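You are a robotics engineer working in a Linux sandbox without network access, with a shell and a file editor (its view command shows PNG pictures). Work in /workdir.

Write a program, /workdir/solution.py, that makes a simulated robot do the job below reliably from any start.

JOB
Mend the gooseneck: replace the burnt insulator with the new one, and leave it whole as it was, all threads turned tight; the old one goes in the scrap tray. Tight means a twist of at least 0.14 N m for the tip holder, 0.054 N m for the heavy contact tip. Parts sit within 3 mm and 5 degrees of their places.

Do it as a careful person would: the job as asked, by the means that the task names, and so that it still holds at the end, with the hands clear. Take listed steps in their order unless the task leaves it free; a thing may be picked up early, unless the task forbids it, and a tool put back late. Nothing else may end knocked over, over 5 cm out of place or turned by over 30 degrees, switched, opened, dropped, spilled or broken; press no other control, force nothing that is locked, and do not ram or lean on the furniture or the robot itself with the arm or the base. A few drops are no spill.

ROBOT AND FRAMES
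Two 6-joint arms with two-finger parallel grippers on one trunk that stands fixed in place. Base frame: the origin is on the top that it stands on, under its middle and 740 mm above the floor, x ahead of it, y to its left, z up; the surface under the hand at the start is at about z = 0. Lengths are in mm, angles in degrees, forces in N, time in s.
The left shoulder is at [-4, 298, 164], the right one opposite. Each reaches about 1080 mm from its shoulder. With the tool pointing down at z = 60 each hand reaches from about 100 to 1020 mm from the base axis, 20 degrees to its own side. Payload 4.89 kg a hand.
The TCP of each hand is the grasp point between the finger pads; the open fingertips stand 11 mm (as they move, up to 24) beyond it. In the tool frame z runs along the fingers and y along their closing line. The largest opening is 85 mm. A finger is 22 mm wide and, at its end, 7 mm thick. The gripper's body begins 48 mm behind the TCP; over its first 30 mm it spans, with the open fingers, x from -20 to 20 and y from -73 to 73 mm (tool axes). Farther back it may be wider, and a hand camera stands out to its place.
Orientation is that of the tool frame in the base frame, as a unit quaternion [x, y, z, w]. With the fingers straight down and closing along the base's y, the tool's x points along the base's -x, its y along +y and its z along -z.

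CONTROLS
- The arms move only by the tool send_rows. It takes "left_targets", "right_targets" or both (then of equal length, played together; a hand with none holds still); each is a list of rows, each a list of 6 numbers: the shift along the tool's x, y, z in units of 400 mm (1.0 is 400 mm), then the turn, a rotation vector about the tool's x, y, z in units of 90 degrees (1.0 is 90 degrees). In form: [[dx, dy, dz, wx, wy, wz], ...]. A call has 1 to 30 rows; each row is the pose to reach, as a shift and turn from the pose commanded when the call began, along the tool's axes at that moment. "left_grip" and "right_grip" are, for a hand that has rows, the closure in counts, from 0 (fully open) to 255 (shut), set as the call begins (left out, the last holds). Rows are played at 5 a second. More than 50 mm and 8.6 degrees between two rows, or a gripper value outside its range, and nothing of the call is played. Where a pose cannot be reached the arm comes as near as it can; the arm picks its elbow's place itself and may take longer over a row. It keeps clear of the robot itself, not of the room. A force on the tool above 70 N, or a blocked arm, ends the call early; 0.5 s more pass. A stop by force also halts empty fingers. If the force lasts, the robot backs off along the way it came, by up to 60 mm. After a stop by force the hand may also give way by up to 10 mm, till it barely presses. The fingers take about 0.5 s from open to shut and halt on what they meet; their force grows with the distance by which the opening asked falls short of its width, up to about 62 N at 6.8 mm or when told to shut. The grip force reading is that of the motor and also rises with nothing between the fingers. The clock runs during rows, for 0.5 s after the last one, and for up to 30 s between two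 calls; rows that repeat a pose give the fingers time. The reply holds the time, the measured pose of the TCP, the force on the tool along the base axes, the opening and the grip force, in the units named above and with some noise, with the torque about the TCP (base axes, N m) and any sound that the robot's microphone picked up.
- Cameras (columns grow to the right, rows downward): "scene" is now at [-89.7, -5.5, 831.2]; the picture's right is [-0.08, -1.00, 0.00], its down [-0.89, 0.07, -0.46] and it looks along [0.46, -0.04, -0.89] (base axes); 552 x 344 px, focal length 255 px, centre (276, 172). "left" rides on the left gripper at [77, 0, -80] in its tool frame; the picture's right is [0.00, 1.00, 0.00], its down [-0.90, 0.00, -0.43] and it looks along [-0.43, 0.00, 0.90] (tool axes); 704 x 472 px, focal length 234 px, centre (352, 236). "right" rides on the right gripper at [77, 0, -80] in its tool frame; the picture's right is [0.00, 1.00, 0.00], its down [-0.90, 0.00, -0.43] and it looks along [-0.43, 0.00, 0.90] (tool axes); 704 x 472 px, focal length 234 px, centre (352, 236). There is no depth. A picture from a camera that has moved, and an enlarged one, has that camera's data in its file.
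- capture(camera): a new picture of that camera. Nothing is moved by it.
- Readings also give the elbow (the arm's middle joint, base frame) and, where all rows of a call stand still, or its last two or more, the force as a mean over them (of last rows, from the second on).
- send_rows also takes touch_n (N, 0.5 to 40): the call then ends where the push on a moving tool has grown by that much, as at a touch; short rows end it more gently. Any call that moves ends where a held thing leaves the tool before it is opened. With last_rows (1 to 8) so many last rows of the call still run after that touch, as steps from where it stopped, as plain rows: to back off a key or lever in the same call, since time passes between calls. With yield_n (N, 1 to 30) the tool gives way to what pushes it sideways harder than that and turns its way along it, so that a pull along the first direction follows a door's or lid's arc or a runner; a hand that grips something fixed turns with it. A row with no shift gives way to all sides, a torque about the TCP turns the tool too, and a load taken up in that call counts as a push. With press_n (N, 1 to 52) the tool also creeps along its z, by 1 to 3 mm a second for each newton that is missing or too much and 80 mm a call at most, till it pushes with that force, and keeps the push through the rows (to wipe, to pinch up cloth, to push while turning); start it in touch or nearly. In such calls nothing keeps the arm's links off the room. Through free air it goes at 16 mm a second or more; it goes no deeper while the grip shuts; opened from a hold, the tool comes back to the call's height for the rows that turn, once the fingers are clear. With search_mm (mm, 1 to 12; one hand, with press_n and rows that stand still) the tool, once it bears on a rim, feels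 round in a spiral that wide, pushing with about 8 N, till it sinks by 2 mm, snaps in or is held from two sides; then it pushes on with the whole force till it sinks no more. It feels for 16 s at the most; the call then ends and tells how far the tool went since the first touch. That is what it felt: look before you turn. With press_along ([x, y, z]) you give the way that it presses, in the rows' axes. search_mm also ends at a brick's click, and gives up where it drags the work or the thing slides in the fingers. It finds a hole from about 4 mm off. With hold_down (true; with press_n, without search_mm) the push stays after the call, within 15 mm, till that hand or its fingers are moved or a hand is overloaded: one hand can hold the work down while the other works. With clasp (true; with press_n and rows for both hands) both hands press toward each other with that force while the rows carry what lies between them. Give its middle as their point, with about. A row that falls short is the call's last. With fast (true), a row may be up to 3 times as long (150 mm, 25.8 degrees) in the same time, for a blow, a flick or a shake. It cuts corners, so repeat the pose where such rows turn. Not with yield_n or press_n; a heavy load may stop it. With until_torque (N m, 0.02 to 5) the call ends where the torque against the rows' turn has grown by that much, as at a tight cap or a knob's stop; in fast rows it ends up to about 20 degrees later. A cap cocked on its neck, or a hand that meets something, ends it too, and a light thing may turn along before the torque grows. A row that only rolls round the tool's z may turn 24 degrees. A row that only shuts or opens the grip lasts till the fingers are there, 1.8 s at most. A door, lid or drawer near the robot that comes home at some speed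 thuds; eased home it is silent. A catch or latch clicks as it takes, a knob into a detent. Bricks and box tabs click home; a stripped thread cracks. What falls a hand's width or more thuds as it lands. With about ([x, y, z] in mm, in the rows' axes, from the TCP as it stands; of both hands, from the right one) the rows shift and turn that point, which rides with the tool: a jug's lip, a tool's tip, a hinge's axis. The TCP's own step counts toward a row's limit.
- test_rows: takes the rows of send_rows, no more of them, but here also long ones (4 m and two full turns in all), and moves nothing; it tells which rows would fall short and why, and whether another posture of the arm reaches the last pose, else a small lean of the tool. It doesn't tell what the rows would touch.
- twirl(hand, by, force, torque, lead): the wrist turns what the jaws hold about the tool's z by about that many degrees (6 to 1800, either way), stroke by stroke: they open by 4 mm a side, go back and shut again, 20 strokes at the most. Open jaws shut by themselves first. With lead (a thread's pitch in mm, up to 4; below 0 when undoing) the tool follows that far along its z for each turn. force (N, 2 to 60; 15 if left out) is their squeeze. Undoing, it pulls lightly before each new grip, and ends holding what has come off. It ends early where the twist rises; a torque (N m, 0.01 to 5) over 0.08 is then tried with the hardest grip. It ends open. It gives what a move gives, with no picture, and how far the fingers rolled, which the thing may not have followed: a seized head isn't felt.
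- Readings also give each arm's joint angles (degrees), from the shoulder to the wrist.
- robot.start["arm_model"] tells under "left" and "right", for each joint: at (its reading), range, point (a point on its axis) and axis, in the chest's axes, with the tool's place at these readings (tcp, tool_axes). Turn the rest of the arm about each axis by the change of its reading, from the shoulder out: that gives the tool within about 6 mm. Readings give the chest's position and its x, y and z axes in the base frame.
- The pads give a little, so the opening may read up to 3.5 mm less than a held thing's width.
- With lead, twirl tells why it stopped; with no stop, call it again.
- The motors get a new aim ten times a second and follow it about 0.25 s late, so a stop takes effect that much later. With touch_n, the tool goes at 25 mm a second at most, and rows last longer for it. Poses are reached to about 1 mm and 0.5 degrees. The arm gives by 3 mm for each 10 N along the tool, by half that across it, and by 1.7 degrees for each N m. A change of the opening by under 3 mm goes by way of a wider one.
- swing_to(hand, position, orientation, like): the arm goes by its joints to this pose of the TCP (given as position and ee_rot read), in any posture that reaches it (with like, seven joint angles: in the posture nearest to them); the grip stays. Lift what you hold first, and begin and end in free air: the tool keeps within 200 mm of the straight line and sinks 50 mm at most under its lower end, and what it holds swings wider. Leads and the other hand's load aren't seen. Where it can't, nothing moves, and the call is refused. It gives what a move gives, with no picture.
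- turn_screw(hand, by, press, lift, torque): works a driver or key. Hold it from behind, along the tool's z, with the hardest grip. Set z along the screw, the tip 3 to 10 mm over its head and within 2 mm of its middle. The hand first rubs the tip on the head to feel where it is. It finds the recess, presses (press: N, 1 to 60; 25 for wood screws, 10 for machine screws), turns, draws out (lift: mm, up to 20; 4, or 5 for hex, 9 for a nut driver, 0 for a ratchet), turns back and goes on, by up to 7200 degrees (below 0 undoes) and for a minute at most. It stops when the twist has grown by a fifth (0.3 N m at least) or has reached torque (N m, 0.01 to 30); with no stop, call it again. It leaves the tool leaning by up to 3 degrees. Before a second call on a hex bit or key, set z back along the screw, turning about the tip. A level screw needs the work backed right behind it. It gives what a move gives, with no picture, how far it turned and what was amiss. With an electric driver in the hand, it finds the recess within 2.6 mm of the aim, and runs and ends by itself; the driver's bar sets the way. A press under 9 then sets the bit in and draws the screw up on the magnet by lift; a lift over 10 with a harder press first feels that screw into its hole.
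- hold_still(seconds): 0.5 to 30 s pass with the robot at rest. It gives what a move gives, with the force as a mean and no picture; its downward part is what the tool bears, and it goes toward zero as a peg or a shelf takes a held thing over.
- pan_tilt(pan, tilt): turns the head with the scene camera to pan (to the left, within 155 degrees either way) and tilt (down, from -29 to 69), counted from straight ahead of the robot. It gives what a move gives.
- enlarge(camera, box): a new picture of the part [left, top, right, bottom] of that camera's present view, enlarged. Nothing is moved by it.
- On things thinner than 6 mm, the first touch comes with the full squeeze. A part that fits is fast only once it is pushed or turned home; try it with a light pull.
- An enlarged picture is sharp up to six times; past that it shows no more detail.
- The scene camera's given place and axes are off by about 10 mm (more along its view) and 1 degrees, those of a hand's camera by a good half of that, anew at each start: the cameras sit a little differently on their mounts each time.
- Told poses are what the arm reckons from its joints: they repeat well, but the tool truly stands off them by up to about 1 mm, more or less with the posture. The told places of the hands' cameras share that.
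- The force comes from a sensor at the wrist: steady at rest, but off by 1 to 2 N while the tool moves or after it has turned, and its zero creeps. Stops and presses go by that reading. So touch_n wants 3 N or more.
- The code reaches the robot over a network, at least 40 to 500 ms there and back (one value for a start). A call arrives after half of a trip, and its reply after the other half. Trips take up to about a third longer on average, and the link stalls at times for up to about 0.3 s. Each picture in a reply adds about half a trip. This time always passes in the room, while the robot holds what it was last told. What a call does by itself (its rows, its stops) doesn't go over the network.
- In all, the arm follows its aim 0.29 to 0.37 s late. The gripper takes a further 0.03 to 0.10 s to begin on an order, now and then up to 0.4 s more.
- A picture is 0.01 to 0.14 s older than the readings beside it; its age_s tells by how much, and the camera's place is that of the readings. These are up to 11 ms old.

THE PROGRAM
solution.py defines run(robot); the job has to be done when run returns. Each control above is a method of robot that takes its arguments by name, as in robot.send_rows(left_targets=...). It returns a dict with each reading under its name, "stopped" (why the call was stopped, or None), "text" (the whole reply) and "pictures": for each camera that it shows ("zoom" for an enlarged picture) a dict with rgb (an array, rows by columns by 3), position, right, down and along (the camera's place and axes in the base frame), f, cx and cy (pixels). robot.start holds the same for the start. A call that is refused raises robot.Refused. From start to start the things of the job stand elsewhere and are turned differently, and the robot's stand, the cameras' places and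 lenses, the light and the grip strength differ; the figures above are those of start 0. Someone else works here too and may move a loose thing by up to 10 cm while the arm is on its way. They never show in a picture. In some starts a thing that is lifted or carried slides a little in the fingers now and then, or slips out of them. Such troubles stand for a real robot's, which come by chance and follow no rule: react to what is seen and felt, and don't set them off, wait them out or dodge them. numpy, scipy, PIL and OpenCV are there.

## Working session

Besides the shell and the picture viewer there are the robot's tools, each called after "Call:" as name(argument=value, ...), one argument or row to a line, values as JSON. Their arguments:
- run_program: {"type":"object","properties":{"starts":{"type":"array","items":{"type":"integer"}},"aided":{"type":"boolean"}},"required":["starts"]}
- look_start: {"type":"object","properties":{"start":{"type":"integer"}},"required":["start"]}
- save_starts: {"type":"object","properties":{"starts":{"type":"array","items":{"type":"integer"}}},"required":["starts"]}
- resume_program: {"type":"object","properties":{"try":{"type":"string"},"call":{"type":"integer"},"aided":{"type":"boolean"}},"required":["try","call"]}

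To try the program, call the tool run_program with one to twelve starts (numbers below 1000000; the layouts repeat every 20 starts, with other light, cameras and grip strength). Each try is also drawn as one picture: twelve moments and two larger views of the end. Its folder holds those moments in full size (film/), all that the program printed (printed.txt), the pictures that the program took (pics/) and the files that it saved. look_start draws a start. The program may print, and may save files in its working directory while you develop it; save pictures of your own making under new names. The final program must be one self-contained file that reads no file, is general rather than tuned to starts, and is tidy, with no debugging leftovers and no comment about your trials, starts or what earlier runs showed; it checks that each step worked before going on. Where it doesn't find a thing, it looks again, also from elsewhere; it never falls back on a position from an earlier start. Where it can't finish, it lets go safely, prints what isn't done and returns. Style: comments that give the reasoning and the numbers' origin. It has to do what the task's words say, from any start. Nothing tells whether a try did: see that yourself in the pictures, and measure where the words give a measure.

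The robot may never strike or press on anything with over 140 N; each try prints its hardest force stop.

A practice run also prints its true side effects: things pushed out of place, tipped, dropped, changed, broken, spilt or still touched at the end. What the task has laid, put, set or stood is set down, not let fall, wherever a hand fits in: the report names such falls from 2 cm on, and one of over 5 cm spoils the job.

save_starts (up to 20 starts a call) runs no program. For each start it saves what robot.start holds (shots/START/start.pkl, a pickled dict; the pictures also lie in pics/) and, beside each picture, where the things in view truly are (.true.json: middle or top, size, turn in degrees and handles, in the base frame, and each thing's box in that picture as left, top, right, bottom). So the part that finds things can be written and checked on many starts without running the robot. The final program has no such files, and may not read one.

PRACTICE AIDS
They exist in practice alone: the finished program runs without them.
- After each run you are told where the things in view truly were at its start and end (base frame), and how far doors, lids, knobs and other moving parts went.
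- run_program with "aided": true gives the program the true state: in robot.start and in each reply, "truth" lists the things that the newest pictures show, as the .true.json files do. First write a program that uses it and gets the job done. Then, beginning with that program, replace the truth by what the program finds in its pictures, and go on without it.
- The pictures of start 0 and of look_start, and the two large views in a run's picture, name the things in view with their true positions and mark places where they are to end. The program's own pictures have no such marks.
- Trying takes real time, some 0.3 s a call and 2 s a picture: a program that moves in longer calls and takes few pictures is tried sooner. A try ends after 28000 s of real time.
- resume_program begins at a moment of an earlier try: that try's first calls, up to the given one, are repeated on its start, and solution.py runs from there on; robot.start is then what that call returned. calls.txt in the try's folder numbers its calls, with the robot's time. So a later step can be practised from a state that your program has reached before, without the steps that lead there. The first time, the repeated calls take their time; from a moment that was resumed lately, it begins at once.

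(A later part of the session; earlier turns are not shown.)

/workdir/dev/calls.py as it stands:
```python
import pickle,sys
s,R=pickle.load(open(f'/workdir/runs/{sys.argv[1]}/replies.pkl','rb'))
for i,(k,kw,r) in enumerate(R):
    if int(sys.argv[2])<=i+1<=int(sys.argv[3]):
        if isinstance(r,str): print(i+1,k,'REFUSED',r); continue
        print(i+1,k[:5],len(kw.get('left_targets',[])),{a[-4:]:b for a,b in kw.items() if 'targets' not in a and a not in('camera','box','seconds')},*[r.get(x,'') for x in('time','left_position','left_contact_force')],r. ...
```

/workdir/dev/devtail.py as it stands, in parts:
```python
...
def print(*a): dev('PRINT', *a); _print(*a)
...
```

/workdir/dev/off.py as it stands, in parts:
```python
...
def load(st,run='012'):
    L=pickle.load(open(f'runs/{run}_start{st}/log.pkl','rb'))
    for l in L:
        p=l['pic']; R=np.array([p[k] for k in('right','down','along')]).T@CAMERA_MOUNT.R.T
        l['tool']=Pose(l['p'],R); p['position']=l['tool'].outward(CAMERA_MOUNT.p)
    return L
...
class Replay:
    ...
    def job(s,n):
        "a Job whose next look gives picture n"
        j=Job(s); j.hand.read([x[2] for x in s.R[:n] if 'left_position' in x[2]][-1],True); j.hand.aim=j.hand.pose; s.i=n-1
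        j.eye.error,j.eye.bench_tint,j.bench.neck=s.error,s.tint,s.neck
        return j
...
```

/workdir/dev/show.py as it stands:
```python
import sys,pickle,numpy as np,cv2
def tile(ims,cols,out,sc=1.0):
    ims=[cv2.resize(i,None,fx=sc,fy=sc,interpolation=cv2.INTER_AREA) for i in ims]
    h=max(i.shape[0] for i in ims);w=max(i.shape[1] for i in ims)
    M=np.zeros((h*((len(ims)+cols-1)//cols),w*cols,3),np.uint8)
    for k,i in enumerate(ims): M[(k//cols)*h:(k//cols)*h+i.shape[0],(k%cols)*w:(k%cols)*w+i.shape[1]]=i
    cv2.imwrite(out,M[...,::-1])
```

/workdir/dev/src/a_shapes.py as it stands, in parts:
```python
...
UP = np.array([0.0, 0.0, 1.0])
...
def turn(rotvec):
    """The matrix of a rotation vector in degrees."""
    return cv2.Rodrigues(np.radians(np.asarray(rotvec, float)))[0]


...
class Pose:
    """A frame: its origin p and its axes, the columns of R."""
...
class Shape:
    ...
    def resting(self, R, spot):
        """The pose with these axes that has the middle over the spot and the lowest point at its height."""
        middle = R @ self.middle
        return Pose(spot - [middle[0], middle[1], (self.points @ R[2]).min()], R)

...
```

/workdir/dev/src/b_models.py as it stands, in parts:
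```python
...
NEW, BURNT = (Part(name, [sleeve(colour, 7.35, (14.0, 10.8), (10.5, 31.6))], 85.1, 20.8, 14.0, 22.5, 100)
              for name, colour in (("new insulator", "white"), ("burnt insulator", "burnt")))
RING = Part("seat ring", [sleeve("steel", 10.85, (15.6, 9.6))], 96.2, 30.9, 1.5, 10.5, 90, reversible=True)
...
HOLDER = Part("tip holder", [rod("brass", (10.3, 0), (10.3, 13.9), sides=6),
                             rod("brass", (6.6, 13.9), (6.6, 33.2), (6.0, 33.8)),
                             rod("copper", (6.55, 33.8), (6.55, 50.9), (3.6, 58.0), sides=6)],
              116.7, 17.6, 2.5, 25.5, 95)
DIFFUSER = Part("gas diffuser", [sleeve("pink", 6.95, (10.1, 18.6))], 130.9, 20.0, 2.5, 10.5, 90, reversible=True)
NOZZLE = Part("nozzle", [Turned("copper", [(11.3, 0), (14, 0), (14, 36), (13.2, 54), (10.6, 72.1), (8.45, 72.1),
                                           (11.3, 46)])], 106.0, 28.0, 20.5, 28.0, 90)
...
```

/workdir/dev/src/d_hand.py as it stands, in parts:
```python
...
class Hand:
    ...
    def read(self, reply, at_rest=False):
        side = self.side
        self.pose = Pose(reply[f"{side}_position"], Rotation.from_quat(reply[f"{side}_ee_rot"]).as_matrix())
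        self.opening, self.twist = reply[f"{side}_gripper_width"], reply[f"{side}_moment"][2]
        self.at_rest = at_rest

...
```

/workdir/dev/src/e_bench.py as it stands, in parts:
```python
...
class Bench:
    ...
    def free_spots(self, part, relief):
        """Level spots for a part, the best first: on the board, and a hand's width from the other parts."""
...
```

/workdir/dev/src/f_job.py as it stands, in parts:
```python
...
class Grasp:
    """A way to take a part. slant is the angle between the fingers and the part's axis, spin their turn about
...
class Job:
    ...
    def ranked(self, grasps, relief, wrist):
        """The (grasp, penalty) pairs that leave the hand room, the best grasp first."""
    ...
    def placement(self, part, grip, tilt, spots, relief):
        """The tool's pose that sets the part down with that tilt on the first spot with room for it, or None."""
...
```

Call:
run_program(
  starts=[0,2,12],
  aided=true,
)

```text
start 0: the program ran to its end; ended at 472 s after 304 calls; force stops 0; side effects: neck holder is still touched; picture: runs/014_start0/film.png
truly, at the start (base frame, mm): new insulator middle [387.0, -167.0, 16.0], turned -149.0 degrees; nozzle seat ring middle [300.0, -100.0, 101.0], turned -90.0 degrees; heavy contact tip middle [300.0, -100.0, 159.0], turned -90.0 degrees; long nozzle middle [300.0, -100.0, 142.0], turned -90.0 degrees; burnt insulator middle [300.0, -100.0, 101.0], turned -90.0 degrees; neck scrap top [300.0, 40.0, 4.0], turned -90.0 degrees; leaflet middle [593.0, -201.0, 133.0], turned -98.0 degrees; knurled nut middle [500.0, 195.0, 8.0], turned -90.0 degrees; rubber spacer middle [445.0, 195.0, 6.0], turned -90.0 degrees; scrap tray middle [300.0, 40.0, 13.0],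 turned -90.0 degrees
truly, at the end (base frame, mm): new insulator middle [300.0, -100.0, 101.0], turned 170.0 degrees; nozzle seat ring middle [300.0, -100.0, 101.0], turned -103.0 degrees; gas diffuser middle [310.0, -220.0, 23.0], turned -90.0 degrees; tip holder middle [270.0, -280.0, 51.0], turned -120.0 degrees; heavy contact tip middle [270.0, -280.0, 77.0], turned -120.0 degrees; long nozzle middle [380.0, -240.0, 49.0], turned -90.0 degrees; burnt insulator middle [301.0, 39.0, 20.0], turned -90.0 degrees; neck scrap top [300.0, 40.0, 4.0], turned -90.0 degrees; parts board middle [325.0, -250.0, 7.0], turned -90.0 degrees; leaflet middle [593.0, -201.0, 133.0], turned -98.0 degrees; scrap tray middle [300.0, 40.0, 13.0], turned -90.0 degrees
Setback: left hand out of reach, approached as far as the arm can
Setback: left hand out of reach, approached as far as the arm can
Setback: left hand out of reach, approached as far as the arm can
Setback: left hand out of reach, approached as far as the arm can
Setback: left hand out of reach, approached as far as the arm can
Setback: left hand out of reach, approached as far as the arm can
Setback: left hand out of reach, approached as far as the arm can
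Setback: left hand out of reach, approached as far as the arm can
Stopped: one step went wrong again and again. Not done: put on the tip holder; tighten the contact tip; put on the gas diffuser; put on the nozzle; look the work over
Setback: left hand out of reach, approached as far as the arm can
Setback: left hand out of reach, approached as far as the arm can
Setback: left hand out of reach, approached as far as the arm can
Setback: left hand out of reach, approached as far as the arm can
Setback: left hand out of reach, approached as far as the arm can
Setback: left hand out of reach, approached as far as the arm can
Setback: left hand out of reach, approached as far as the arm can
Setback: left hand out of reach, approached as far as the arm can
The hand could not be cleared.

start 2: the program ran to its end; ended at 538 s after 394 calls; force stops 0; side effects: none; picture: runs/014_start2/film.png
truly, at the start (base frame, mm): new insulator middle [262.0, -64.0, 26.0], turned -1.0 degrees; nozzle seat ring middle [250.0, -100.0, 101.0], turned -90.0 degrees; long nozzle middle [250.0, -100.0, 142.0], turned -90.0 degrees; burnt insulator middle [250.0, -100.0, 101.0], turned -90.0 degrees; neck scrap top [250.0, 40.0, 4.0], turned -90.0 degrees; leaflet middle [493.0, -140.0, 133.0], turned -92.0 degrees; parts board middle [275.0, -250.0, 7.0], turned -90.0 degrees
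truly, at the end (base frame, mm): new insulator middle [250.0, -100.0, 101.0], turned 83.0 degrees; nozzle seat ring middle [250.0, -100.0, 101.0], turned -96.0 degrees; long nozzle middle [251.0, -100.0, 142.0], turned -78.0 degrees; burnt insulator middle [251.0, 39.0, 20.0], turned -79.0 degrees; neck scrap top [250.0, 40.0, 4.0], turned -90.0 degrees; leaflet middle [493.0, -140.0, 133.0], turned -92.0 degrees; scrap tray middle [250.0, 40.0, 13.0], turned -90.0 degrees; parts board middle [275.0, -250.0, 7.0], turned -90.0 degrees
The gooseneck is mended and the burnt insulator is in the scrap tray.

start 12: the program ran to its end; ended at 1380 s after 2153 calls; force stops 0; side effects: none; picture: runs/014_start12/film.png
truly, at the start (base frame, mm): new insulator middle [264.0, -179.0, 13.0], turned -174.0 degrees; long nozzle middle [300.0, -100.0, 142.0], turned -90.0 degrees; neck scrap top [300.0, 40.0, 4.0], turned -90.0 degrees; knurled nut middle [500.0, 195.0, 8.0], turned -90.0 degrees; leaflet middle [607.0, -190.0, 133.0], turned -93.0 degrees; rubber spacer middle [445.0, 195.0, 6.0], turned -90.0 degrees; knurled nut middle [500.0, 250.0, 8.0], turned -90.0 degrees; rubber spacer middle [445.0, 250.0, 6.0], turned -90.0 degrees; knurled nut middle [500.0, 305.0, 8.0], turned -90.0 degrees; rubber spacer middle [445.0, 305.0, 6.0], turned -90.0 degrees; scrap tray middle [300.0, 40.0, 13.0], turned -90.0 degrees; knurled nut middle [500.0, 360.0, 8.0], turned -90.0 degrees
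truly, at the end (base frame, mm): new insulator middle [390.0, -278.0, 13.0], turned 97.0 degrees; nozzle seat ring middle [381.0, -210.0, 5.0], turned -180.0 degrees; gas diffuser middle [390.0, -30.0, 10.0], turned -90.0 degrees; long nozzle middle [270.0, -250.0, 49.0], turned -180.0 degrees; burnt insulator middle [301.0, 39.0, 20.0], turned -90.0 degrees; neck scrap top [300.0, 40.0, 4.0], turned -90.0 degrees; leaflet middle [607.0, -190.0, 133.0], turned -93.0 degrees; parts board middle [222.0, -281.0, 7.0], turned -88.0 degrees; scrap tray middle [300.0, 40.0, 13.0], turned -90.0 degrees
Setback: the new insulator would not stand up
Setback: the new insulator would not stand up
Setback: the new insulator is not where it was
Setback: the new insulator is not where it was
Setback: the new insulator would not stand up
Setback: the new insulator would not stand up
Setback: the new insulator is not where it was
Setback: the new insulator would not stand up
Stopped: one step went wrong again and again. Not done: put on the new insulator; put on the seat ring; put on the tip holder; tighten the contact tip; put on the gas diffuser; put on the nozzle; look the work over
```

```bash
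cd /workdir && cut -c1-200 runs/014_start2/log.txt; echo; cut -c1-200 runs/014_start0/log.txt | sed -n 8,200p | grep -v PRINT | tail -32
```

```text
[0 0s] STEP find the gooseneck, the tray and the new insulator
[19 19s] cal [  0.64  -1.82 -14.93  -0.56   0.33   0.15  -3.73   3.26   0.03] [250.6  -99.96   0.  ] [0.71 0.81 0.88 0.78 0.69 0.84 0.54 0.71]
[23 29s] flat red 0.74 [250.64  40.34   0.  ]
[24 29s] flat dark 0.95 [ 275.77 -250.29    0.  ]
[28 31s] lead new insulator 0.80 [261.87 -64.38  23.6 ] 177.55   T[262.0, -64.0, 26.0] 13
[38 46s] examine new insulator 0.52 [262.71 -64.07  26.16] 12.99   T[262.0, -64.0, 26.0] 13
[38 46s] STEP take off the nozzle
[43 55s] confirm nozzle 0.90 [-0.2   0.09  0.  ]   T[250.0, -100.0, 142.0] 0
[48 62s] confirm nozzle 0.89 [-0.04  0.05  0.  ]   T[250.0, -100.0, 142.0] 0
[50 65s] closed nozzle 27.60 [ 0.04 -0.08  0.1 ] 46.03 0 44.00 [-0.   0.  44.4]
[51 67s] heard pop [250.3, -100.0, 165.1]
[57 73s] empty [ 330.6  -219.96   13.  ] 0
[60 76s] in_hand nozzle 0.84 0.84 [ 0.05 -0.02 -0.31  0.18] [ 0.17 -0.01 -0.42  0.19]   T[331.0, -220.0, 106.0] 0
[62 81s] set nozzle [-0.27  0.44 -0.29] 179.82
[65 85s] STEP take off the gas diffuser
[69 90s] confirm gas diffuser 0.72 [0.07 0.11 0.  ]   T[250.0, -100.0, 140.0] 0
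[74 95s] confirm gas diffuser 0.76 [-0.39 -0.17  0.  ]   T[250.0, -100.0, 140.0] 0
[76 98s] closed gas diffuser 19.60 [-0.38  0.71 -0.34] 46.05 0 36.00 [-0.    0.   26.84]
[84 109s] empty [ 250.6  -219.96   13.  ] 0
[87 113s] in_hand gas diffuser 0.77 0.77 [-0.23  0.03 -0.17  0.17] [-0.21  0.03 -0.35  0.61]   T[250.0, -220.0, 52.0] 0
[89 117s] set gas diffuser [-0.29 -0.28 -0.03] 179.81
[92 121s] STEP take off the tip holder
[96 125s] confirm tip holder 0.85 [ 0.22 -0.18  0.  ]   T[250.0, -100.0, 134.0] 0
[101 132s] confirm tip holder 0.85 [-0.58  0.07  0.  ]   T[250.0, -100.0, 134.0] 0
[103 135s] closed tip holder 17.60 [ 0.45 -0.03 -0.32] -124.05 0 33.60 [-0.    0.   26.92]
[104 136s] pull 0 0.00 [-0.3  -0.45 -2.25]
[107 141s] pull 1 0.00 [-0.8  -0.55 -1.92]
[113 151s] pull 2 0.00 [-0.7  -0.55 -2.38]
[119 162s] pull 3 0.00 [-0.8  -0.45 -2.35]
[125 172s] pull 4 0.10 [-1.   -0.55 -1.82]
[131 182s] pull 5 2.90 [-0.6  -0.45  0.22]
[138 194s] empty [ 290.6  -279.96   13.  ] 0
[141 197s] in_hand tip holder 0.80 0.80 [ 0.01  0.05 -0.3   0.29] [-0.13  0.05  0.17  0.93]   T[289.0, -280.0, 92.0] 0
[143 202s] set tip holder [-0.15 -0.13 -0.2 ] 179.71
[146 207s] STEP take off the seat ring
[150 212s] confirm seat ring 0.75 [-0.05  0.11  0.  ]   T[250.0, -100.0, 101.0] 0
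[155 218s] confirm seat ring 0.76 [-0.07 -0.1   0.  ]   T[250.0, -100.0, 101.0] 0
[157 220s] closed seat ring 30.40 [0.61 0.64 0.33] 46.03 0 46.90 [-0.    0.   25.17]
[167 229s] empty [340.6  -29.96   0.  ] 0
[170 232s] in_hand seat ring 0.75 0.76 [-0.02  0.04 -0.19  0.27] [-0.08  0.04 -0.16  0.57]   T[340.0, -30.0, 35.0] 0
[172 236s] set seat ring [ 0.1  -0.61  0.38] 179.73
[175 240s] STEP put the burnt insulator in the scrap tray
[179 244s] confirm burnt insulator 0.69 [0.13 0.73 0.  ]   T[250.0, -99.0, 101.0] 0
[184 250s] confirm burnt insulator 0.69 [-0.24 -0.16  0.  ]   T[250.0, -99.0, 101.0] 0
[186 252s] closed burnt insulator 20.40 [-0.1  -0.31 -0.11] 46.00 0 36.80 [-0.    0.   38.31]
[192 260s] flat red 0.79 [251.59  39.92   0.  ]
[196 263s] empty [251.59  39.92   4.  ] 0
[199 266s] in_hand burnt insulator 0.60 0.60 [-0.03  0.04 -0.02  0.05] [ 0.06  0.05 -0.2   0.18]   T[251.0, 39.0, 50.0] 0
[201 270s] set burnt insulator [-0.62 -0.49  0.2 ] 179.94
[207 276s] confirm burnt insulator 0.77 [ 0.33 -0.06  0.  ]   T[251.0, 39.0, 20.0] 0
[207 276s] STEP put on the new insulator
[212 283s] confirm new insulator 0.80 [-0.17 -0.33  0.  ]   T[262.0, -64.0, 26.0] 13
[217 289s] confirm new insulator 0.70 [-0.26  0.29  0.  ]   T[262.0, -64.0, 26.0] 13
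[219 292s] closed new insulator 20.80 [-0.04  0.13 -0.18] -31.64 0 36.80 [-0.    0.   46.31]
[225 301s] in_hand new insulator 0.70 0.70 [-0.13  0.07 -0.25  0.05] [-0.11  0.07 -0.31  0.02]   T[250.0, -100.0, 167.0] 1
[228 305s] entry new insulator [ 0.17 -0.19  1.92] [0.47 0.28 0.13]
[229 310s] peck new insulator 0.12 [-0.13 -0.38 85.22]
[235 316s] on_neck new insulator 0.67 [-0.06 -0.08 85.81]   T[250.0, -100.0, 101.0] 0
[235 316s] STEP put on the seat ring
[240 321s] confirm seat ring 0.77 [ 0.55  0.19 -0.  ]   T[340.0, -31.0, 5.0] 0
[245 326s] confirm seat ring 0.83 [-0.5  -0.09  0.  ]   T[340.0, -31.0, 5.0] 0
[247 330s] closed seat ring 30.80 [-0.25  0.46 -0.18] 53.56 0 46.90 [-0.    0.   25.17]
[253 337s] in_hand seat ring 0.76 0.76 [ 0.04  0.02 -0.26  0.37] [ 0.03  0.02 -0.3   0.71]   T[250.0, -100.0, 155.0] 0
[256 341s] entry seat ring [-0.28  0.03  1.57] [0.32 0.26 0.29]
[257 346s] peck seat ring 0.17 [ 0.02 -0.07 96.37]
[263 351s] on_neck seat ring 0.74 [ 0.01 -0.   96.07]   T[250.0, -100.0, 101.0] 0
[263 351s] STEP put on the tip holder
[268 356s] confirm tip holder 0.75 [0.26 0.16 0.  ]   T[290.0, -280.0, 30.0] 0
[273 363s] confirm tip holder 0.78 [-0.36  0.03  0.  ]   T[290.0, -280.0, 30.0] 0
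[275 366s] closed tip holder 17.60 [ 0.14  0.3  -0.22] 91.33 0 33.60 [-0.    0.   26.92]
[281 374s] in_hand tip holder 0.79 0.79 [ 0.09 -0.27  0.02  0.09] [ 0.35 -0.26 -0.28  0.02]   T[250.0, -100.0, 168.0] 1
[284 378s] entry tip holder [ 0.48 -0.65  2.28] [0.16 0.25 0.35]
[285 380s] peck tip holder 4.78 [  0.08   0.05 121.48]
[286 384s] stroke 3.79 [-0.96 -0.25 -0.05] 17.60
[290 394s] stroke 2.58 [-0.66  0.15 -0.29] 17.60
[294 404s] stroke 1.48 [-0.96  0.15 -0.44] 17.60
[298 413s] stroke 0.38 [-0.86 -0.05 -0.59] 17.60
[302 421s] seated 0.38 -0.05 -5.46
[303 422s] tighten 0.20 -6.64
[304 423s] tighten 0.21 -8.60
[305 424s] tighten 0.26 -10.50
[306 425s] tighten 0.28 -12.41
[307 426s] tighten 0.34 -14.54
[313 434s] on_neck tip holder 0.72 [  0.05  -0.06 116.23]   T[250.0, -100.0, 134.0] 0
[313 434s] STEP tighten the contact tip
[316 436s] confirm tip holder 0.76 [-0.22 -0.05  0.  ]   T[250.0, -100.0, 134.0] 0
[323 446s] tip 11.20 0.00
[324 447s] tighten 0.08 105.92
[325 448s] tighten 0.10 105.41
[326 449s] tighten 0.14 104.69
[328 451s] STEP put on the gas diffuser
[331 452s] drift [-0.31 -0.24  0.1 ] [ 0.1   0.05 -0.75]
[335 457s] confirm gas diffuser 0.90 [0.38 0.2  0.  ]   T[250.0, -220.0, 23.0] 0
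[340 463s] confirm gas diffuser 0.81 [-0.09 -0.23  0.  ]   T[250.0, -220.0, 23.0] 0
[342 465s] closed gas diffuser 20.00 [-0.1   0.37 -0.34] 41.94 0 36.00 [-0.    0.   26.84]
[348 472s] in_hand gas diffuser 0.74 0.74 [-0.05 -0.02 -0.1   0.06] [ 0.27 -0.02 -0.51  0.09]   T[249.0, -100.0, 209.0] 1
[351 476s] entry gas diffuser [-0.3  -0.73  1.6 ] [0.38 0.34 0.19]
[352 482s] peck gas diffuser -0.20 [ -0.1   -0.23 130.7 ]
[358 488s] on_neck gas diffuser 0.68 [  0.     0.04 130.37]   T[250.0, -100.0, 140.0] 0
[358 488s] STEP put on the nozzle
[363 492s] confirm nozzle 0.82 [ 0.2  -0.37  0.  ]   T[330.0, -220.0, 49.0] 0
[368 500s] confirm nozzle 0.82 [-0.32  0.13  0.  ]   T[330.0, -220.0, 49.0] 0
[370 502s] closed nozzle 27.60 [ 0.09 -0.45 -0.3 ] 46.06 0 44.00 [-0.   0.  44.4]
[376 509s] in_hand nozzle 0.87 0.88 [0.15 0.27 0.3  0.07] [-0.14  0.27  0.67  0.23]   T[249.0, -99.0, 236.0] 0
[379 514s] entry nozzle [-0.38 -0.35  1.4 ] [0.42 0.17 0.31]
[381 522s] peck nozzle 5.30 [ -0.1    0.45 111.3 ]
[382 525s] heard snap [251.0, -99.9, 150.1]
[382 525s] snap -0.30
[389 531s] on_neck nozzle 0.87 [  0.22  -0.04 106.55]   T[251.0, -100.0, 142.0] 0
[389 531s] STEP look the work over
[392 534s] confirm burnt insulator 0.78 [0.23 0.12 0.  ]   T[251.0, 39.0, 20.0] 0
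[394 538s] PRINT The gooseneck is mended and the burnt insulator is in the scrap tray.

[164 268s] empty [390.16 -29.86   0.  ] 0
[167 272s] in_hand seat ring 0.81 0.81 [-0.37 -0.06 -0.3   0.29] [-0.58 -0.05 -0.13  0.7 ]   T[391.0, -30.0, 35.0] 0
[169 277s] set seat ring [ 0.12 -0.1   0.39] 179.72
[172 282s] STEP put the burnt insulator in the scrap tray
[176 286s] confirm burnt insulator 0.78 [-0.1  -0.12  0.  ]   T[300.0, -100.0, 101.0] 0
[181 293s] confirm burnt insulator 0.80 [-0.27  0.19  0.  ]   T[300.0, -100.0, 101.0] 0
[183 297s] closed burnt insulator 20.70 [ 0.   -0.61  1.09] 51.78 0 36.80 [-0.    0.   38.31]
[189 305s] flat red 0.83 [300.26  39.16   0.  ]
[193 309s] empty [300.26  39.16   4.  ] 0
[196 314s] in_hand burnt insulator 0.75 0.75 [-0.36 -0.02 -0.21  0.17] [-0.43 -0.02 -0.25  0.39]   T[301.0, 39.0, 50.0] 0
[198 318s] set burnt insulator [0.57 0.02 0.1 ] 179.83
[204 326s] confirm burnt insulator 0.84 [ 0.34 -0.17 -0.  ]   T[301.0, 39.0, 20.0] 0
[204 326s] STEP put on the new insulator
[209 333s] confirm new insulator 0.86 [0.15 0.07 0.  ]   T[387.0, -167.0, 16.0] 0
[214 340s] confirm new insulator 0.80 [ 0.05 -0.05  0.  ]   T[387.0, -167.0, 16.0] 0
[216 343s] closed new insulator 20.30 [ 0.53 -0.58  0.59] 88.07 0 36.80 [-0.    0.   38.31]
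[222 352s] in_hand new insulator 0.86 0.85 [-0.01 -0.04 -0.24  0.09] [ 0.05 -0.05 -0.39  0.25]   T[301.0, -100.0, 167.0] 0
[225 358s] entry new insulator [-0.07 -0.18  1.64] [-0.38 -0.26  0.48]
[226 363s] peck new insulator 0.04 [ 0.23 -0.28 85.14]
[232 371s] on_neck new insulator 0.81 [-0.01 -0.16 86.06]   T[300.0, -100.0, 101.0] 0
[232 371s] STEP put on the seat ring
[237 376s] confirm seat ring 0.89 [0.3  0.34 0.  ]   T[390.0, -30.0, 5.0] 0
[242 384s] confirm seat ring 0.86 [-0.33 -0.1   0.  ]   T[390.0, -30.0, 5.0] 0
[244 388s] closed seat ring 30.40 [-0.35  0.22  0.53] 49.92 0 46.90 [-0.    0.   25.17]
[250 396s] in_hand seat ring 0.86 0.86 [-0.28 -0.04 -0.31  0.33] [-0.64 -0.03  0.02  0.89]   T[301.0, -99.0, 156.0] 0
[253 401s] entry seat ring [-0.63 -0.8   2.01] [-0.12 -0.02 -0.12]
[254 406s] peck seat ring 0.31 [ 0.07 -0.5  96.51]
[260 413s] on_neck seat ring 0.78 [-0.02 -0.04 96.08]   T[300.0, -100.0, 101.0] 0
[260 413s] STEP put on the tip holder
[265 419s] confirm tip holder 0.84 [-0.03 -0.64 -0.  ]   T[270.0, -280.0, 30.0] 0
[270 427s] confirm tip holder 0.84 [-0.24  0.19  0.  ]   T[270.0, -280.0, 30.0] 0
[272 431s] closed tip holder 17.60 [-0.02 -0.65 -0.02] 32.72 0 33.60 [-0.    0.   26.92]
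```

```bash
cd /workdir && cut -c1-200 runs/014_start12/log.txt | sed -n '/STEP put on the new/,$p' | head -40; python dev/calls.py 014_start0 280 292
```

```text
[249 272s] STEP put on the new insulator
[270 282s] confirm new insulator 0.79 [0.01 0.25 0.  ]   T[264.0, -179.0, 13.0] 100
[275 288s] confirm new insulator 0.75 [-0.44 -0.38  0.  ]   T[264.0, -179.0, 13.0] 100
[277 290s] closed new insulator 20.00 [0.09 0.21 0.57] 151.19 -95 36.00 [21.89  0.   16.37]
[298 299s] empty [389.92  40.05   0.  ] 81
[317 304s] empty [ 389.92 -279.95    0.  ] 0
[321 308s] in_hand new insulator 0.59 0.90 [ 0.76 -0.02  0.06 95.  ] [ 1.35 -0.04  0.12 92.42]   T[389.0, -281.0, 43.0] 97
[323 312s] set new insulator [ 0.53 -0.59 -0.06] 175.00
[347 323s] confirm new insulator 0.89 [1.81 0.44 0.  ]   T[392.0, -280.0, 13.0] 100
[352 328s] confirm new insulator 0.67 [-0.09 -0.23  0.  ]   T[392.0, -280.0, 13.0] 100
[354 331s] closed new insulator 20.30 [ 0.84 -0.54 -0.37] 53.64 -95 36.00 [21.89  0.   16.37]
[375 339s] empty [389.92  40.05   0.  ] 82
[394 344s] empty [ 389.92 -279.95    0.  ] 0
[398 349s] in_hand new insulator 0.80 0.92 [ 0.38  0.15  0.08 95.18] [ 0.84  0.14 -0.4  96.77]   T[389.0, -280.0, 43.0] 101
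[400 352s] set new insulator [0.14 0.01 0.  ] 175.00
[424 363s] confirm new insulator 0.90 [-0.4  -1.14  0.  ]   T[389.0, -281.0, 13.0] 100
[429 369s] confirm new insulator 0.88 [-0.11  0.13  0.  ]   T[389.0, -281.0, 13.0] 100
[431 371s] closed new insulator 26.80 [ 0.44  0.93 -0.49] 54.63 -100 36.00 [21.12  0.   14.49]
[452 380s] empty [389.92  40.05   0.  ] 79
[468 380s] drift [-1.38 -0.85  0.3 ] [-0.    0.11  0.11]
[471 386s] empty [ 389.92 -279.95    0.  ] 0
[474 389s] in_hand new insulator 0.90 0.90 [ -0.04   0.02   0.   100.13] [ -0.06   0.02   0.02 100.24]   T[391.0, -279.0, 43.0] 100
[476 393s] set new insulator [ 0.81  1.08 -0.31] 180.00
[500 404s] confirm new insulator 0.90 [0.27 0.39 0.  ]   T[391.0, -279.0, 13.0] 100
[505 410s] confirm new insulator 0.87 [-0.7  -0.08  0.  ]   T[391.0, -279.0, 13.0] 100
[507 412s] closed new insulator 26.80 [ 0.3  -0.06  0.53] 54.22 -100 36.00 [21.12  0.   14.49]
[528 421s] empty [389.92  40.05   0.  ] 86
[547 427s] empty [ 389.92 -279.95    0.  ] 0
[550 430s] in_hand new insulator 0.89 0.89 [-0.11 -0.    0.16 99.96] [-0.25 -0.01  0.38 99.96]   T[391.0, -279.0, 43.0] 100
[552 434s] set new insulator [ 0.74  0.95 -0.21] 179.99
[555 438s] PRINT Setback: the new insulator would not stand up
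[578 447s] confirm new insulator 0.89 [0.1  0.05 0.  ]   T[391.0, -279.0, 13.0] 100
[583 453s] confirm new insulator 0.87 [-0.59 -0.06  0.  ]   T[391.0, -279.0, 13.0] 100
[585 455s] closed new insulator 27.20 [-0.23  0.61 -0.45] 54.22 -100 36.00 [21.12  0.   14.49]
[606 464s] empty [389.92  40.05   0.  ] 91
[625 470s] empty [ 389.92 -279.95    0.  ] 0
[628 473s] in_hand new insulator 0.89 0.89 [ -0.22  -0.03  -0.05 100.4 ] [ -0.42  -0.01   0.24 100.9 ]   T[390.0, -279.0, 42.0] 100
[630 477s] set new insulator [0.25 0.52 0.19] 179.99
[654 487s] confirm new insulator 0.90 [0.38 1.06 0.  ]   T[390.0, -278.0, 13.0] 100
[659 494s] confirm new insulator 0.88 [-0.19 -0.    0.  ]   T[390.0, -278.0, 13.0] 100
280 send_ 4 {} 441.5 [270.4, -280.6, 62.6] [0.3, -0.1, -0.7] 0.0 17.6 61.7   
281 hold_ 0 {} 442.9 [270.4, -280.6, 62.6] [0.1, 0.0, -0.9] 0.0 17.6 61.6   
282 send_ 4 {} 444.0 [270.4, -280.6, 62.6] [0.1, 0.0, -0.7] 0.0 17.6 62.7   
283 hold_ 0 {} 445.4 [270.4, -280.6, 62.6] [0.4, -0.4, -1.1] 0.0 17.6 61.3   
284 send_ 4 {} 446.6 [270.4, -280.6, 62.6] [0.3, -0.3, -1.1] 0.0 17.6 61.8   
285 hold_ 0 {} 447.9 [270.4, -280.5, 62.6] [0.4, 0.0, -0.8] 0.01 17.6 62.0   
286 send_ 4 {} 449.1 [270.4, -280.6, 62.6] [0.4, 0.0, -1.4] 0.0 17.6 61.5   
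287 hold_ 0 {} 450.5 [270.4, -280.6, 62.6] [0.0, 0.0, -1.0] 0.0 17.6 61.3   
288 send_ 4 {} 451.7 [270.4, -280.5, 62.6] [0.2, 0.3, -1.2] -0.01 17.6 61.7   
289 hold_ 0 {} 453.1 [270.4, -280.6, 62.6] [0.5, -0.1, -1.2] 0.0 17.6 61.8   
290 send_ 4 {} 454.2 [270.4, -280.6, 62.6] [0.2, 0.0, -1.5] 0.0 17.6 61.3   
291 hold_ 0 {} 455.6 [270.4, -280.5, 62.6] [0.0, 0.0, -1.2] 0.01 17.6 61.4   
292 send_ 4 {} 456.8 [270.4, -280.6, 62.6] [0.4, -0.4, -1.3] 0.01 17.6 62.1   
```

View /workdir/runs/014_start0/film.png

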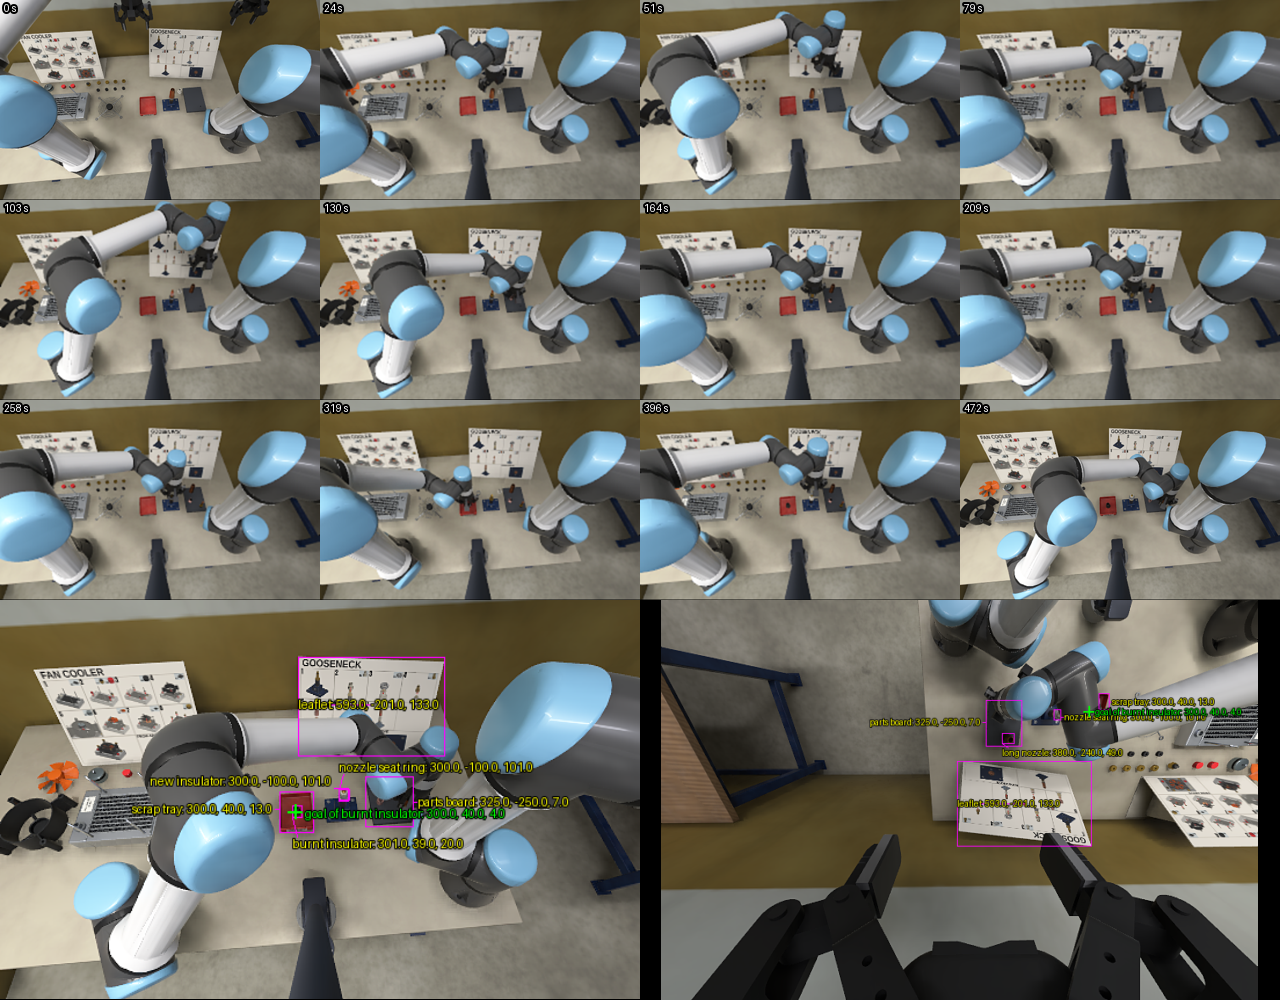

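```bash
cd /workdir && python - <<'E'
import pickle,numpy as np
s,R=pickle.load(open('runs/014_start0/replies.pkl','rb'))
for i in (271,272,273): print(i+1,R[i][0],R[i][2]['text'][:1300]); print()
for side in('left','right'):
    print(side,{k:np.round(v,1).tolist() for k,v in s['arm_model'][side].items()})
E
```

```text
272 send_rows time: 430.8
left_position: [270.5, -280.3, 39.9]
left_ee_rot: [0.258, 0.966, 0.0, 0.001]
left_contact_force: [0.6, -1.1, 1.1]
left_mean force: [0.34, -0.87, 0.69]
left_moment: [0.08, 0.12, -0.01]
left_gripper_width: 17.6
left_gripper_force: 61.8
left_joint angles: [62.7, 41.5, 0.0, 79.3, 120.9, 90.0, 32.8]
left_elbow: [182.7, 165.9, 482.0]
right_position: [359.9, -409.6, 679.7]
right_ee_rot: [0.0, 1.0, 0.0, 0.0]
right_contact_force: [0.1, 0.5, -0.1]
right_mean force: [0.17, 0.58, 0.03]
right_moment: [-0.06, 0.02, 0.02]
right_gripper_width: 85.0
right_gripper_force: 0.1
right_joint angles: [-24.6, -4.9, 0.0, 36.3, 31.5, 90.0, -24.6]
right_elbow: [29.9, -399.0, 587.9]
left joints allow a turn about the tool's z of: [200.0, 0.0]
chest position: [-0.1, -0.2, 164.0]
chest axes: [[1.0, 0.0, 0.0], [0.0, 1.0, 0.0], [0.0, 0.0, 1.0]]
head pan, tilt: [-4.4, 62.6]

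273 send_rows time: 432.8
left_position: [270.3, -280.1, 54.7]
left_ee_rot: [0.258, 0.966, 0.0, 0.001]
left_contact_force: [-0.1, -0.1, -1.2]
left_moment: [0.0, -0.01, 0.0]
left_gripper_width: 17.6
left_gripper_force: 61.7
left_joint angles: [62.7, 40.5, 0.0, 78.7, 119.2, 90.0, 32.8]
left_elbow: [179.9, 171.9, 487.0]
right_position: [359.9, -409.7, 679.7]
right_ee_rot: [0.0, 1.0, 0.0, 0.0]
right_contact_force: [0.1, 0.3, 0.0]
right_moment: [-0.03, 0.02, 0.02]
right_gripper_width: 85.0
right_gripper_force: 0.1
right_joint angles: [-24.6, -4.9, 0.0, 36.3, 31.5, 90.0, -24.6]
right_elbow: [29.9, -399.0, 587.9]
left joints allow a turn about the tool's z of: [200.0, 0.0]
chest position: [-0.1, -0.2, 164.0]
chest axes: [[1.0, 0.0, 0.0], [0.0, 1.0, 0.0], [0.0, 0.0, 1.0]]
head pan, tilt: [-4.4, 62.6]

274 send_rows time: 433.9
left_position: [270.5, -280.6, 62.6]
left_ee_rot: [0.258, 0.966, 0.0, 0.001]
left_contact_force: [0.3, 0.3, -1.0]
left_moment: [-0.05, 0.07, -0.02]
left_gripper_width: 17.6
left_gripper_force: 61.8
left_joint angles: [62.7, 40.0, 0.0, 78.3, 118.4, 90.0, 32.8]
left_elbow: [178.8, 174.0, 490.1]
left hand out of reach, approached as far as the arm can: row 1 (row 1: the arm would meet the other arm; short by 30.0 mm and 0.0 degrees)
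right_position: [359.9, -409.6, 679.7]
right_ee_rot: [0.0, 1.0, 0.0, 0.0]
right_contact_force: [-0.1, 0.5, 0.0]
right_moment: [-0.07, 0.0, 0.02]
right_gripper_width: 85.0
right_gripper_force: 0.0
right_joint angles: [-24.6, -4.9, 0.0, 36.3, 31.5, 90.0, -24.6]
right_elbow: [29.9, -399.0, 587.9]
left joints allow a turn about the tool's z of: [200.0, 0.0]
chest position: [-0.1, -0.2, 164.0]
chest axes: [[1.0, 0.0, 0.0], [0.0, 1.0, 0.0], [0.0, 0.0, 1.0]]
head pan, tilt: [-4.4, 62.6]
Traceback (most recent call last):
  File "<stdin>", line 5, in <module>
numpy._core._exceptions._UFuncOutputCastingError: Cannot cast ufunc 'multiply' output from dtype('float64') to dtype('bool') with casting rule 'same_kind'
```

```bash
cd /workdir && python - <<'E'
import pickle,numpy as np,glob
s,R=pickle.load(open('runs/014_start0/replies.pkl','rb'))
for side in('left','right'):
    for k,v in s['arm_model'][side].items(): print(side,k,v)
print([k for k in s])
for f in sorted(glob.glob('shots/*/start.pkl'),key=lambda f:int(f.split('/')[1])):
    d=pickle.load(open(f,'rb')); print(f.split('/')[1],d['chest position'],d['arm_model']['right']['point'][0],d['arm_model']['left']['point'][0],d['left_position'],d['right_position'],d['right_joint angles'])
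E
```

```text
left at [27.67, 6.89, 0.0, 71.73, 78.61, 90.0, 27.66]
left range [[-170.0, 170.0], [-95.0, 112.0], [0.0, 0.0], [2.0, 164.0], [-66.0, 273.0], [-170.0, 170.0], [-175.0, 175.0]]
left point [[60.0, 420.0, 0.0], [-4.1, 297.8, 0.0], [-4.1, 297.8, 0.0], [101.9, 390.1, 422.0], [442.2, 211.7, 499.3], [383.3, 99.2, 499.3], [471.8, 52.8, 399.3]]
left axis [[0.0, 0.0, -1.0], [0.4643, 0.8857, 0.0], [0.0, 0.0, 0.0], [0.4643, 0.8857, 0.0], [-0.4643, -0.8857, 0.0], [0.8857, -0.4643, -0.0001], [0.0002, 0.0, 1.0]]
left slides [False, False, False, False, False, False, False]
left tcp [471.8, 52.8, 257.2]
left tool_axes [[-1.0, 0.0001, 0.0002], [0.0001, 1.0, 0.0], [-0.0002, 0.0, -1.0]]
right at [-19.3, -7.6, 0.0, 91.0, 83.37, 89.99, -19.29]
right range [[-170.0, 170.0], [-95.0, 112.0], [0.0, 0.0], [2.0, 164.0], [-66.0, 273.0], [-170.0, 170.0], [-175.0, 175.0]]
right point [[60.0, -420.0, 0.0], [105.6, -289.8, 0.0], [105.6, -289.8, 0.0], [9.3, -394.8, 421.3], [376.8, -523.5, 466.4], [418.8, -403.6, 466.4], [513.1, -436.7, 366.3]]
right axis [[0.0, 0.0, 1.0], [0.3305, 0.9438, 0.0], [0.0, 0.0, 0.0], [0.3305, 0.9438, 0.0], [-0.3305, -0.9438, 0.0], [-0.9438, 0.3305, 0.0004], [-0.0003, 0.0003, -1.0]]
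right slides [False, False, False, False, False, False, False]
right tcp [513.1, -436.6, 224.3]
right tool_axes [[-1.0, 0.0, 0.0003], [0.0, 1.0, 0.0003], [-0.0003, 0.0003, -1.0]]
['stopped', 'text', 'time', 'left_position', 'left_ee_rot', 'left_contact_force', 'left_moment', 'left_gripper_width', 'left_gripper_force', 'left_joint angles', 'left_elbow', 'right_position', 'right_ee_rot', 'right_contact_force', 'right_moment', 'right_gripper_width', 'right_gripper_force', 'right_joint angles', 'right_elbow', 'chest position', 'chest axes', 'head pan, tilt', 'truth', 'pictures', 'arm_model']
0 [-0.1, -0.2, 164.0] [60.0, -420.0, 0.0] [60.0, 420.0, 0.0] [471.8, 52.7, 421.3] [513.0, -436.7, 388.2] [-19.3, -7.6, 0.0, 91.0, 83.4, 90.0, -19.3]
1 [-0.1, 0.0, 163.8] [60.0, -420.0, 0.0] [60.0, 420.0, 0.0] [381.5, 71.0, 446.3] [587.6, -388.9, 364.2] [-11.3, 2.6, 0.0, 84.9, 87.5, 90.1, -11.3]
2 [-0.0, 0.1, 163.9] [60.0, -420.0, 0.0] [60.0, 420.0, 0.0] [471.8, 54.8, 451.4] [495.5, -334.5, 358.3] [-6.5, -9.3, 0.0, 96.8, 87.5, 90.0, -6.5]
3 [-0.1, -0.0, 163.9] [60.0, -420.0, 0.0] [60.0, 420.0, 0.0] [524.5, 199.2, 395.3] [504.9, -242.7, 427.4] [5.4, -3.2, 0.0, 81.3, 78.0, 89.9, 5.5]
4 [0.1, 0.0, 163.8] [60.0, -420.0, 0.0] [60.0, 420.0, 0.0] [472.2, -53.3, 410.8] [411.0, -445.0, 435.2] [-26.6, -20.6, 0.0, 93.5, 72.9, 89.8, -26.6]
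5 [0.0, -0.1, 164.3] [60.0, -420.0, 0.0] [60.0, 420.0, 0.0] [536.5, 163.7, 382.5] [479.5, -291.4, 364.8] [-0.7, -10.0, 0.0, 96.5, 86.6, 90.1, -0.7]
6 [0.1, 0.0, 164.0] [60.0, -420.0, 0.0] [60.0, 420.0, 0.0] [530.8, 182.4, 393.2] [476.8, -295.7, 390.6] [-1.3, -10.2, 0.0, 92.8, 82.7, 90.0, -1.4]
7 [0.0, -0.1, 164.1] [60.0, -420.0, 0.0] [60.0, 420.0, 0.0] [529.4, 186.6, 366.2] [469.9, -305.6, 442.9] [-2.8, -10.1, 0.0, 85.0, 74.9, 90.0, -2.8]
8 [-0.0, 0.2, 164.0] [60.0, -420.0, 0.0] [60.0, 420.0, 0.0] [470.5, 62.6, 402.4] [571.0, -363.1, 391.2] [-8.7, 0.9, 0.0, 82.6, 83.6, 90.2, -8.8]
9 [-0.1, -0.1, 164.1] [60.0, -420.0, 0.0] [60.0, 420.0, 0.0] [474.7, -0.2, 388.5] [447.5, -511.6, 436.3] [-32.9, -14.1, 0.0, 89.0, 75.0, 90.1, -33.0]
10 [-0.0, 0.1, 163.9] [60.0, -420.0, 0.0] [60.0, 420.0, 0.0] [474.6, 26.7, 404.3] [458.0, -396.1, 429.9] [-16.1, -14.3, 0.0, 90.2, 76.0, 90.2, -16.2]
11 [-0.1, -0.1, 164.0] [60.0, -420.0, 0.0] [60.0, 420.0, 0.0] [467.5, 82.5, 409.1] [426.3, -365.0, 435.5] [-12.7, -18.0, 0.0, 91.8, 73.9, 89.9, -12.7]
12 [0.2, -0.0, 164.0] [60.0, -420.0, 0.0] [60.0, 420.0, 0.0] [555.5, 77.2, 353.2] [553.2, -420.9, 404.6] [-15.9, -1.7, 0.0, 83.2, 81.4, 90.0, -15.8]
13 [0.0, -0.1, 164.0] [60.0, -420.0, 0.0] [60.0, 420.0, 0.0] [440.6, 176.6, 447.3] [520.8, -304.3, 366.9] [-2.3, -4.9, 0.0, 91.7, 86.9, 90.0, -2.3]
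14 [-0.0, -0.1, 163.8] [60.0, -420.0, 0.0] [60.0, 420.0, 0.0] [537.6, 160.1, 370.6] [496.7, -260.9, 378.8] [3.3, -6.2, 0.0, 91.1, 85.0, 90.0, 3.2]
15 [0.0, -0.0, 164.0] [60.0, -420.0, 0.0] [60.0, 420.0, 0.0] [381.4, 74.9, 420.1] [445.0, -341.4, 365.7] [-8.4, -16.6, 0.0, 101.2, 84.7, 90.0, -8.3]
16 [-0.1, -0.2, 164.0] [60.0, -420.0, 0.0] [60.0, 420.0, 0.0] [462.7, 106.6, 397.2] [501.6, -414.6, 419.3] [-16.9, -8.5, 0.0, 87.1, 78.5, 90.1, -16.9]
17 [0.1, 0.1, 164.2] [60.0, -420.0, 0.0] [60.0, 420.0, 0.0] [556.3, 80.5, 353.6] [495.7, -413.6, 400.0] [-17.0, -9.9, 0.0, 91.2, 81.4, 90.1, -17.1]
18 [0.0, -0.1, 164.0] [60.0, -420.0, 0.0] [60.0, 420.0, 0.0] [475.1, 0.2, 438.8] [459.0, -500.2, 390.0] [-30.6, -14.2, 0.0, 96.0, 81.8, 90.0, -30.7]
19 [-0.0, 0.1, 164.0] [60.0, -420.0, 0.0] [60.0, 420.0, 0.0] [470.2, 66.9, 450.0] [519.4, -384.0, 437.5] [-12.4, -5.5, 0.0, 81.8, 76.4, 90.1, -12.4]
```

```bash
cd /workdir && python dev/calls.py 014_start12 326 348 | cut -c1-260; cat > dev/t4.py <<'E'
exec(open('/workdir/dev/off.py').read())
r=Replay('014_start12'); j=r.job(347); b=j.bench
b.tray=Pose([300,40,0],turn(90*UP)); b.board=Pose([222,-281,0])
b.places={NOZZLE:Pose([270,-250,13]),DIFFUSER:Pose([390,-30,0]),RING:Pose([381,-210,0]),BURNT:Pose([301,39,4]),HOLDER:Pose([390,-120,0])}
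pose=NEW.shape.resting(turn(30*UP)@turn([100,0,0]),np.array([392,-280,0.])); b.places[NEW]=pose
j.hand.reaches=lambda t:True
self=j;part=NEW;tilt=0
relief=b.relief(part)
level = np.degrees(np.arctan2(pose.R[2, 1], pose.R[2, 0]))
grasps = [(Grasp(part, pose, level + spin, side * slant, part.waist, beyond, 8),
           max(abs(slant - pose.tilt), abs(slant - tilt)) / 30 - beyond / 3)
          for spin in range(0, 360, 30) for side in (1, -1) for beyond in (6, 4, 2, 0)
          for slant in range(30, 160, 5) if max(abs(slant - pose.tilt), abs(slant - tilt)) <= 65]
free=b.free_spots(part,relief); print(len(free),len(grasps))
rk=j.ranked(grasps,relief,0); print(len(rk))
for g in rk[:20]:
    t=time.time(); p=j.placement(part,g.grip,0,free,relief); print(g.slant,g.tool.tilt,g.tool.p,g.tool.R[2],p and (p.p,p.tilt),time.time()-t)
E
python dev/t4.py
```

```text
326 send_ 5 {} 316.1 [399.1, -280.0, 244.7] [0.6, 0.3, -0.8] 0.01 32.0 0.0   
327 test_ 2 {}         left hand would fall short: row 1, 2 (row 1: the arm would meet the other arm; short by 27.0 mm and 0.0 degrees; no clear posture reaches the last pose from here; it does with the tool turned by [-30.
328 test_ 8 {}         left hand would fall short: row 6, 7, 8 (row 6: the arm would meet the other arm; short by 9.0 mm and 8.0 degrees; no clear posture reaches the last pose from here)
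329 test_ 3 {}         left hand would fall short: row 2, 3 (row 2: the arm would meet the other arm; short by 12.0 mm and 3.0 degrees; no clear posture reaches the last pose from here; it does with the tool turned by [0.0,
330 test_ 5 {}         left hand would fall short: row 4, 5 (row 4: the arm would meet the other arm; short by 16.0 mm and 8.0 degrees; no clear posture reaches the last pose from here; it does with the tool turned by [0.0,
331 test_ 8 {}         left hand would fall short: row 7, 8 (row 7: the arm would meet the other arm; short by 22.0 mm and 22.0 degrees; no clear posture reaches the last pose from here; it does with the tool turned by [0.0
332 test_ 3 {}         left hand would fall short: row 3 (row 3: the arm would meet the other arm; short by 145.0 mm and 0.0 degrees; no clear posture reaches the last pose from here; it does with the tool turned by [0.0, 1
333 test_ 2 {}         left hand would fall short: row 1, 2 (row 1: the arm would meet the other arm; short by 21.0 mm and 0.0 degrees; no clear posture reaches the last pose from here)
334 test_ 5 {}         left hand would fall short: row 4, 5 (row 4: the arm would meet the other arm; short by 28.0 mm and 14.0 degrees; no clear posture reaches the last pose from here)
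335 test_ 8 {}         left hand would fall short: row 6, 7, 8 (row 6: the arm would meet the other arm; short by 4.0 mm and 4.0 degrees; no clear posture reaches the last pose from here)
336 test_ 3 {}         left hand would fall short: row 2, 3 (row 2: the arm would meet the other arm; short by 51.0 mm and 0.0 degrees; no clear posture reaches the last pose from here)
337 test_ 5 {}         left hand would fall short: row 4, 5 (row 4: the arm would meet the other arm; short by 46.0 mm and 19.0 degrees; no clear posture reaches the last pose from here)
338 test_ 8 {}         left hand would fall short: row 6, 7, 8 (row 6: the arm would meet the other arm; short by 24.0 mm and 19.0 degrees; no clear posture reaches the last pose from here)
339 test_ 3 {}         left hand would fall short: row 2, 3 (row 2: the arm would meet the other arm; short by 41.0 mm and 0.0 degrees; no clear posture reaches the last pose from here)
340 test_ 5 {}         left hand would fall short: row 4, 5 (row 4: the arm would meet the other arm; short by 51.0 mm and 22.0 degrees; no clear posture reaches the last pose from here)
341 test_ 8 {}         left hand would fall short: row 6, 7, 8 (row 6: the arm would meet the other arm; short by 25.0 mm and 21.0 degrees; no clear posture reaches the last pose from here)
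342 test_ 3 {}         
343 test_ 2 {}         
344 send_ 1 {} 320.6 [398.1, -280.7, 245.6] [-0.3, 0.3, -1.0] 0.01 32.0 0.1   
345 send_ 1 {'grip': 147} 321.5 [397.9, -280.7, 245.7] [0.1, 0.8, -0.9] 0.0 36.0 0.1   
346 hold_ 0 {} 322.6 [397.9, -280.7, 245.6] [0.1, 0.3, -0.9] 0.0 36.0 0.0   
347 enlar 0 {}         
348 send_ 4 {} 324.3 [399.8, -280.6, 74.0] [0.3, 0.9, 0.2] 0.01 36.0 0.0   
54 672
0
```

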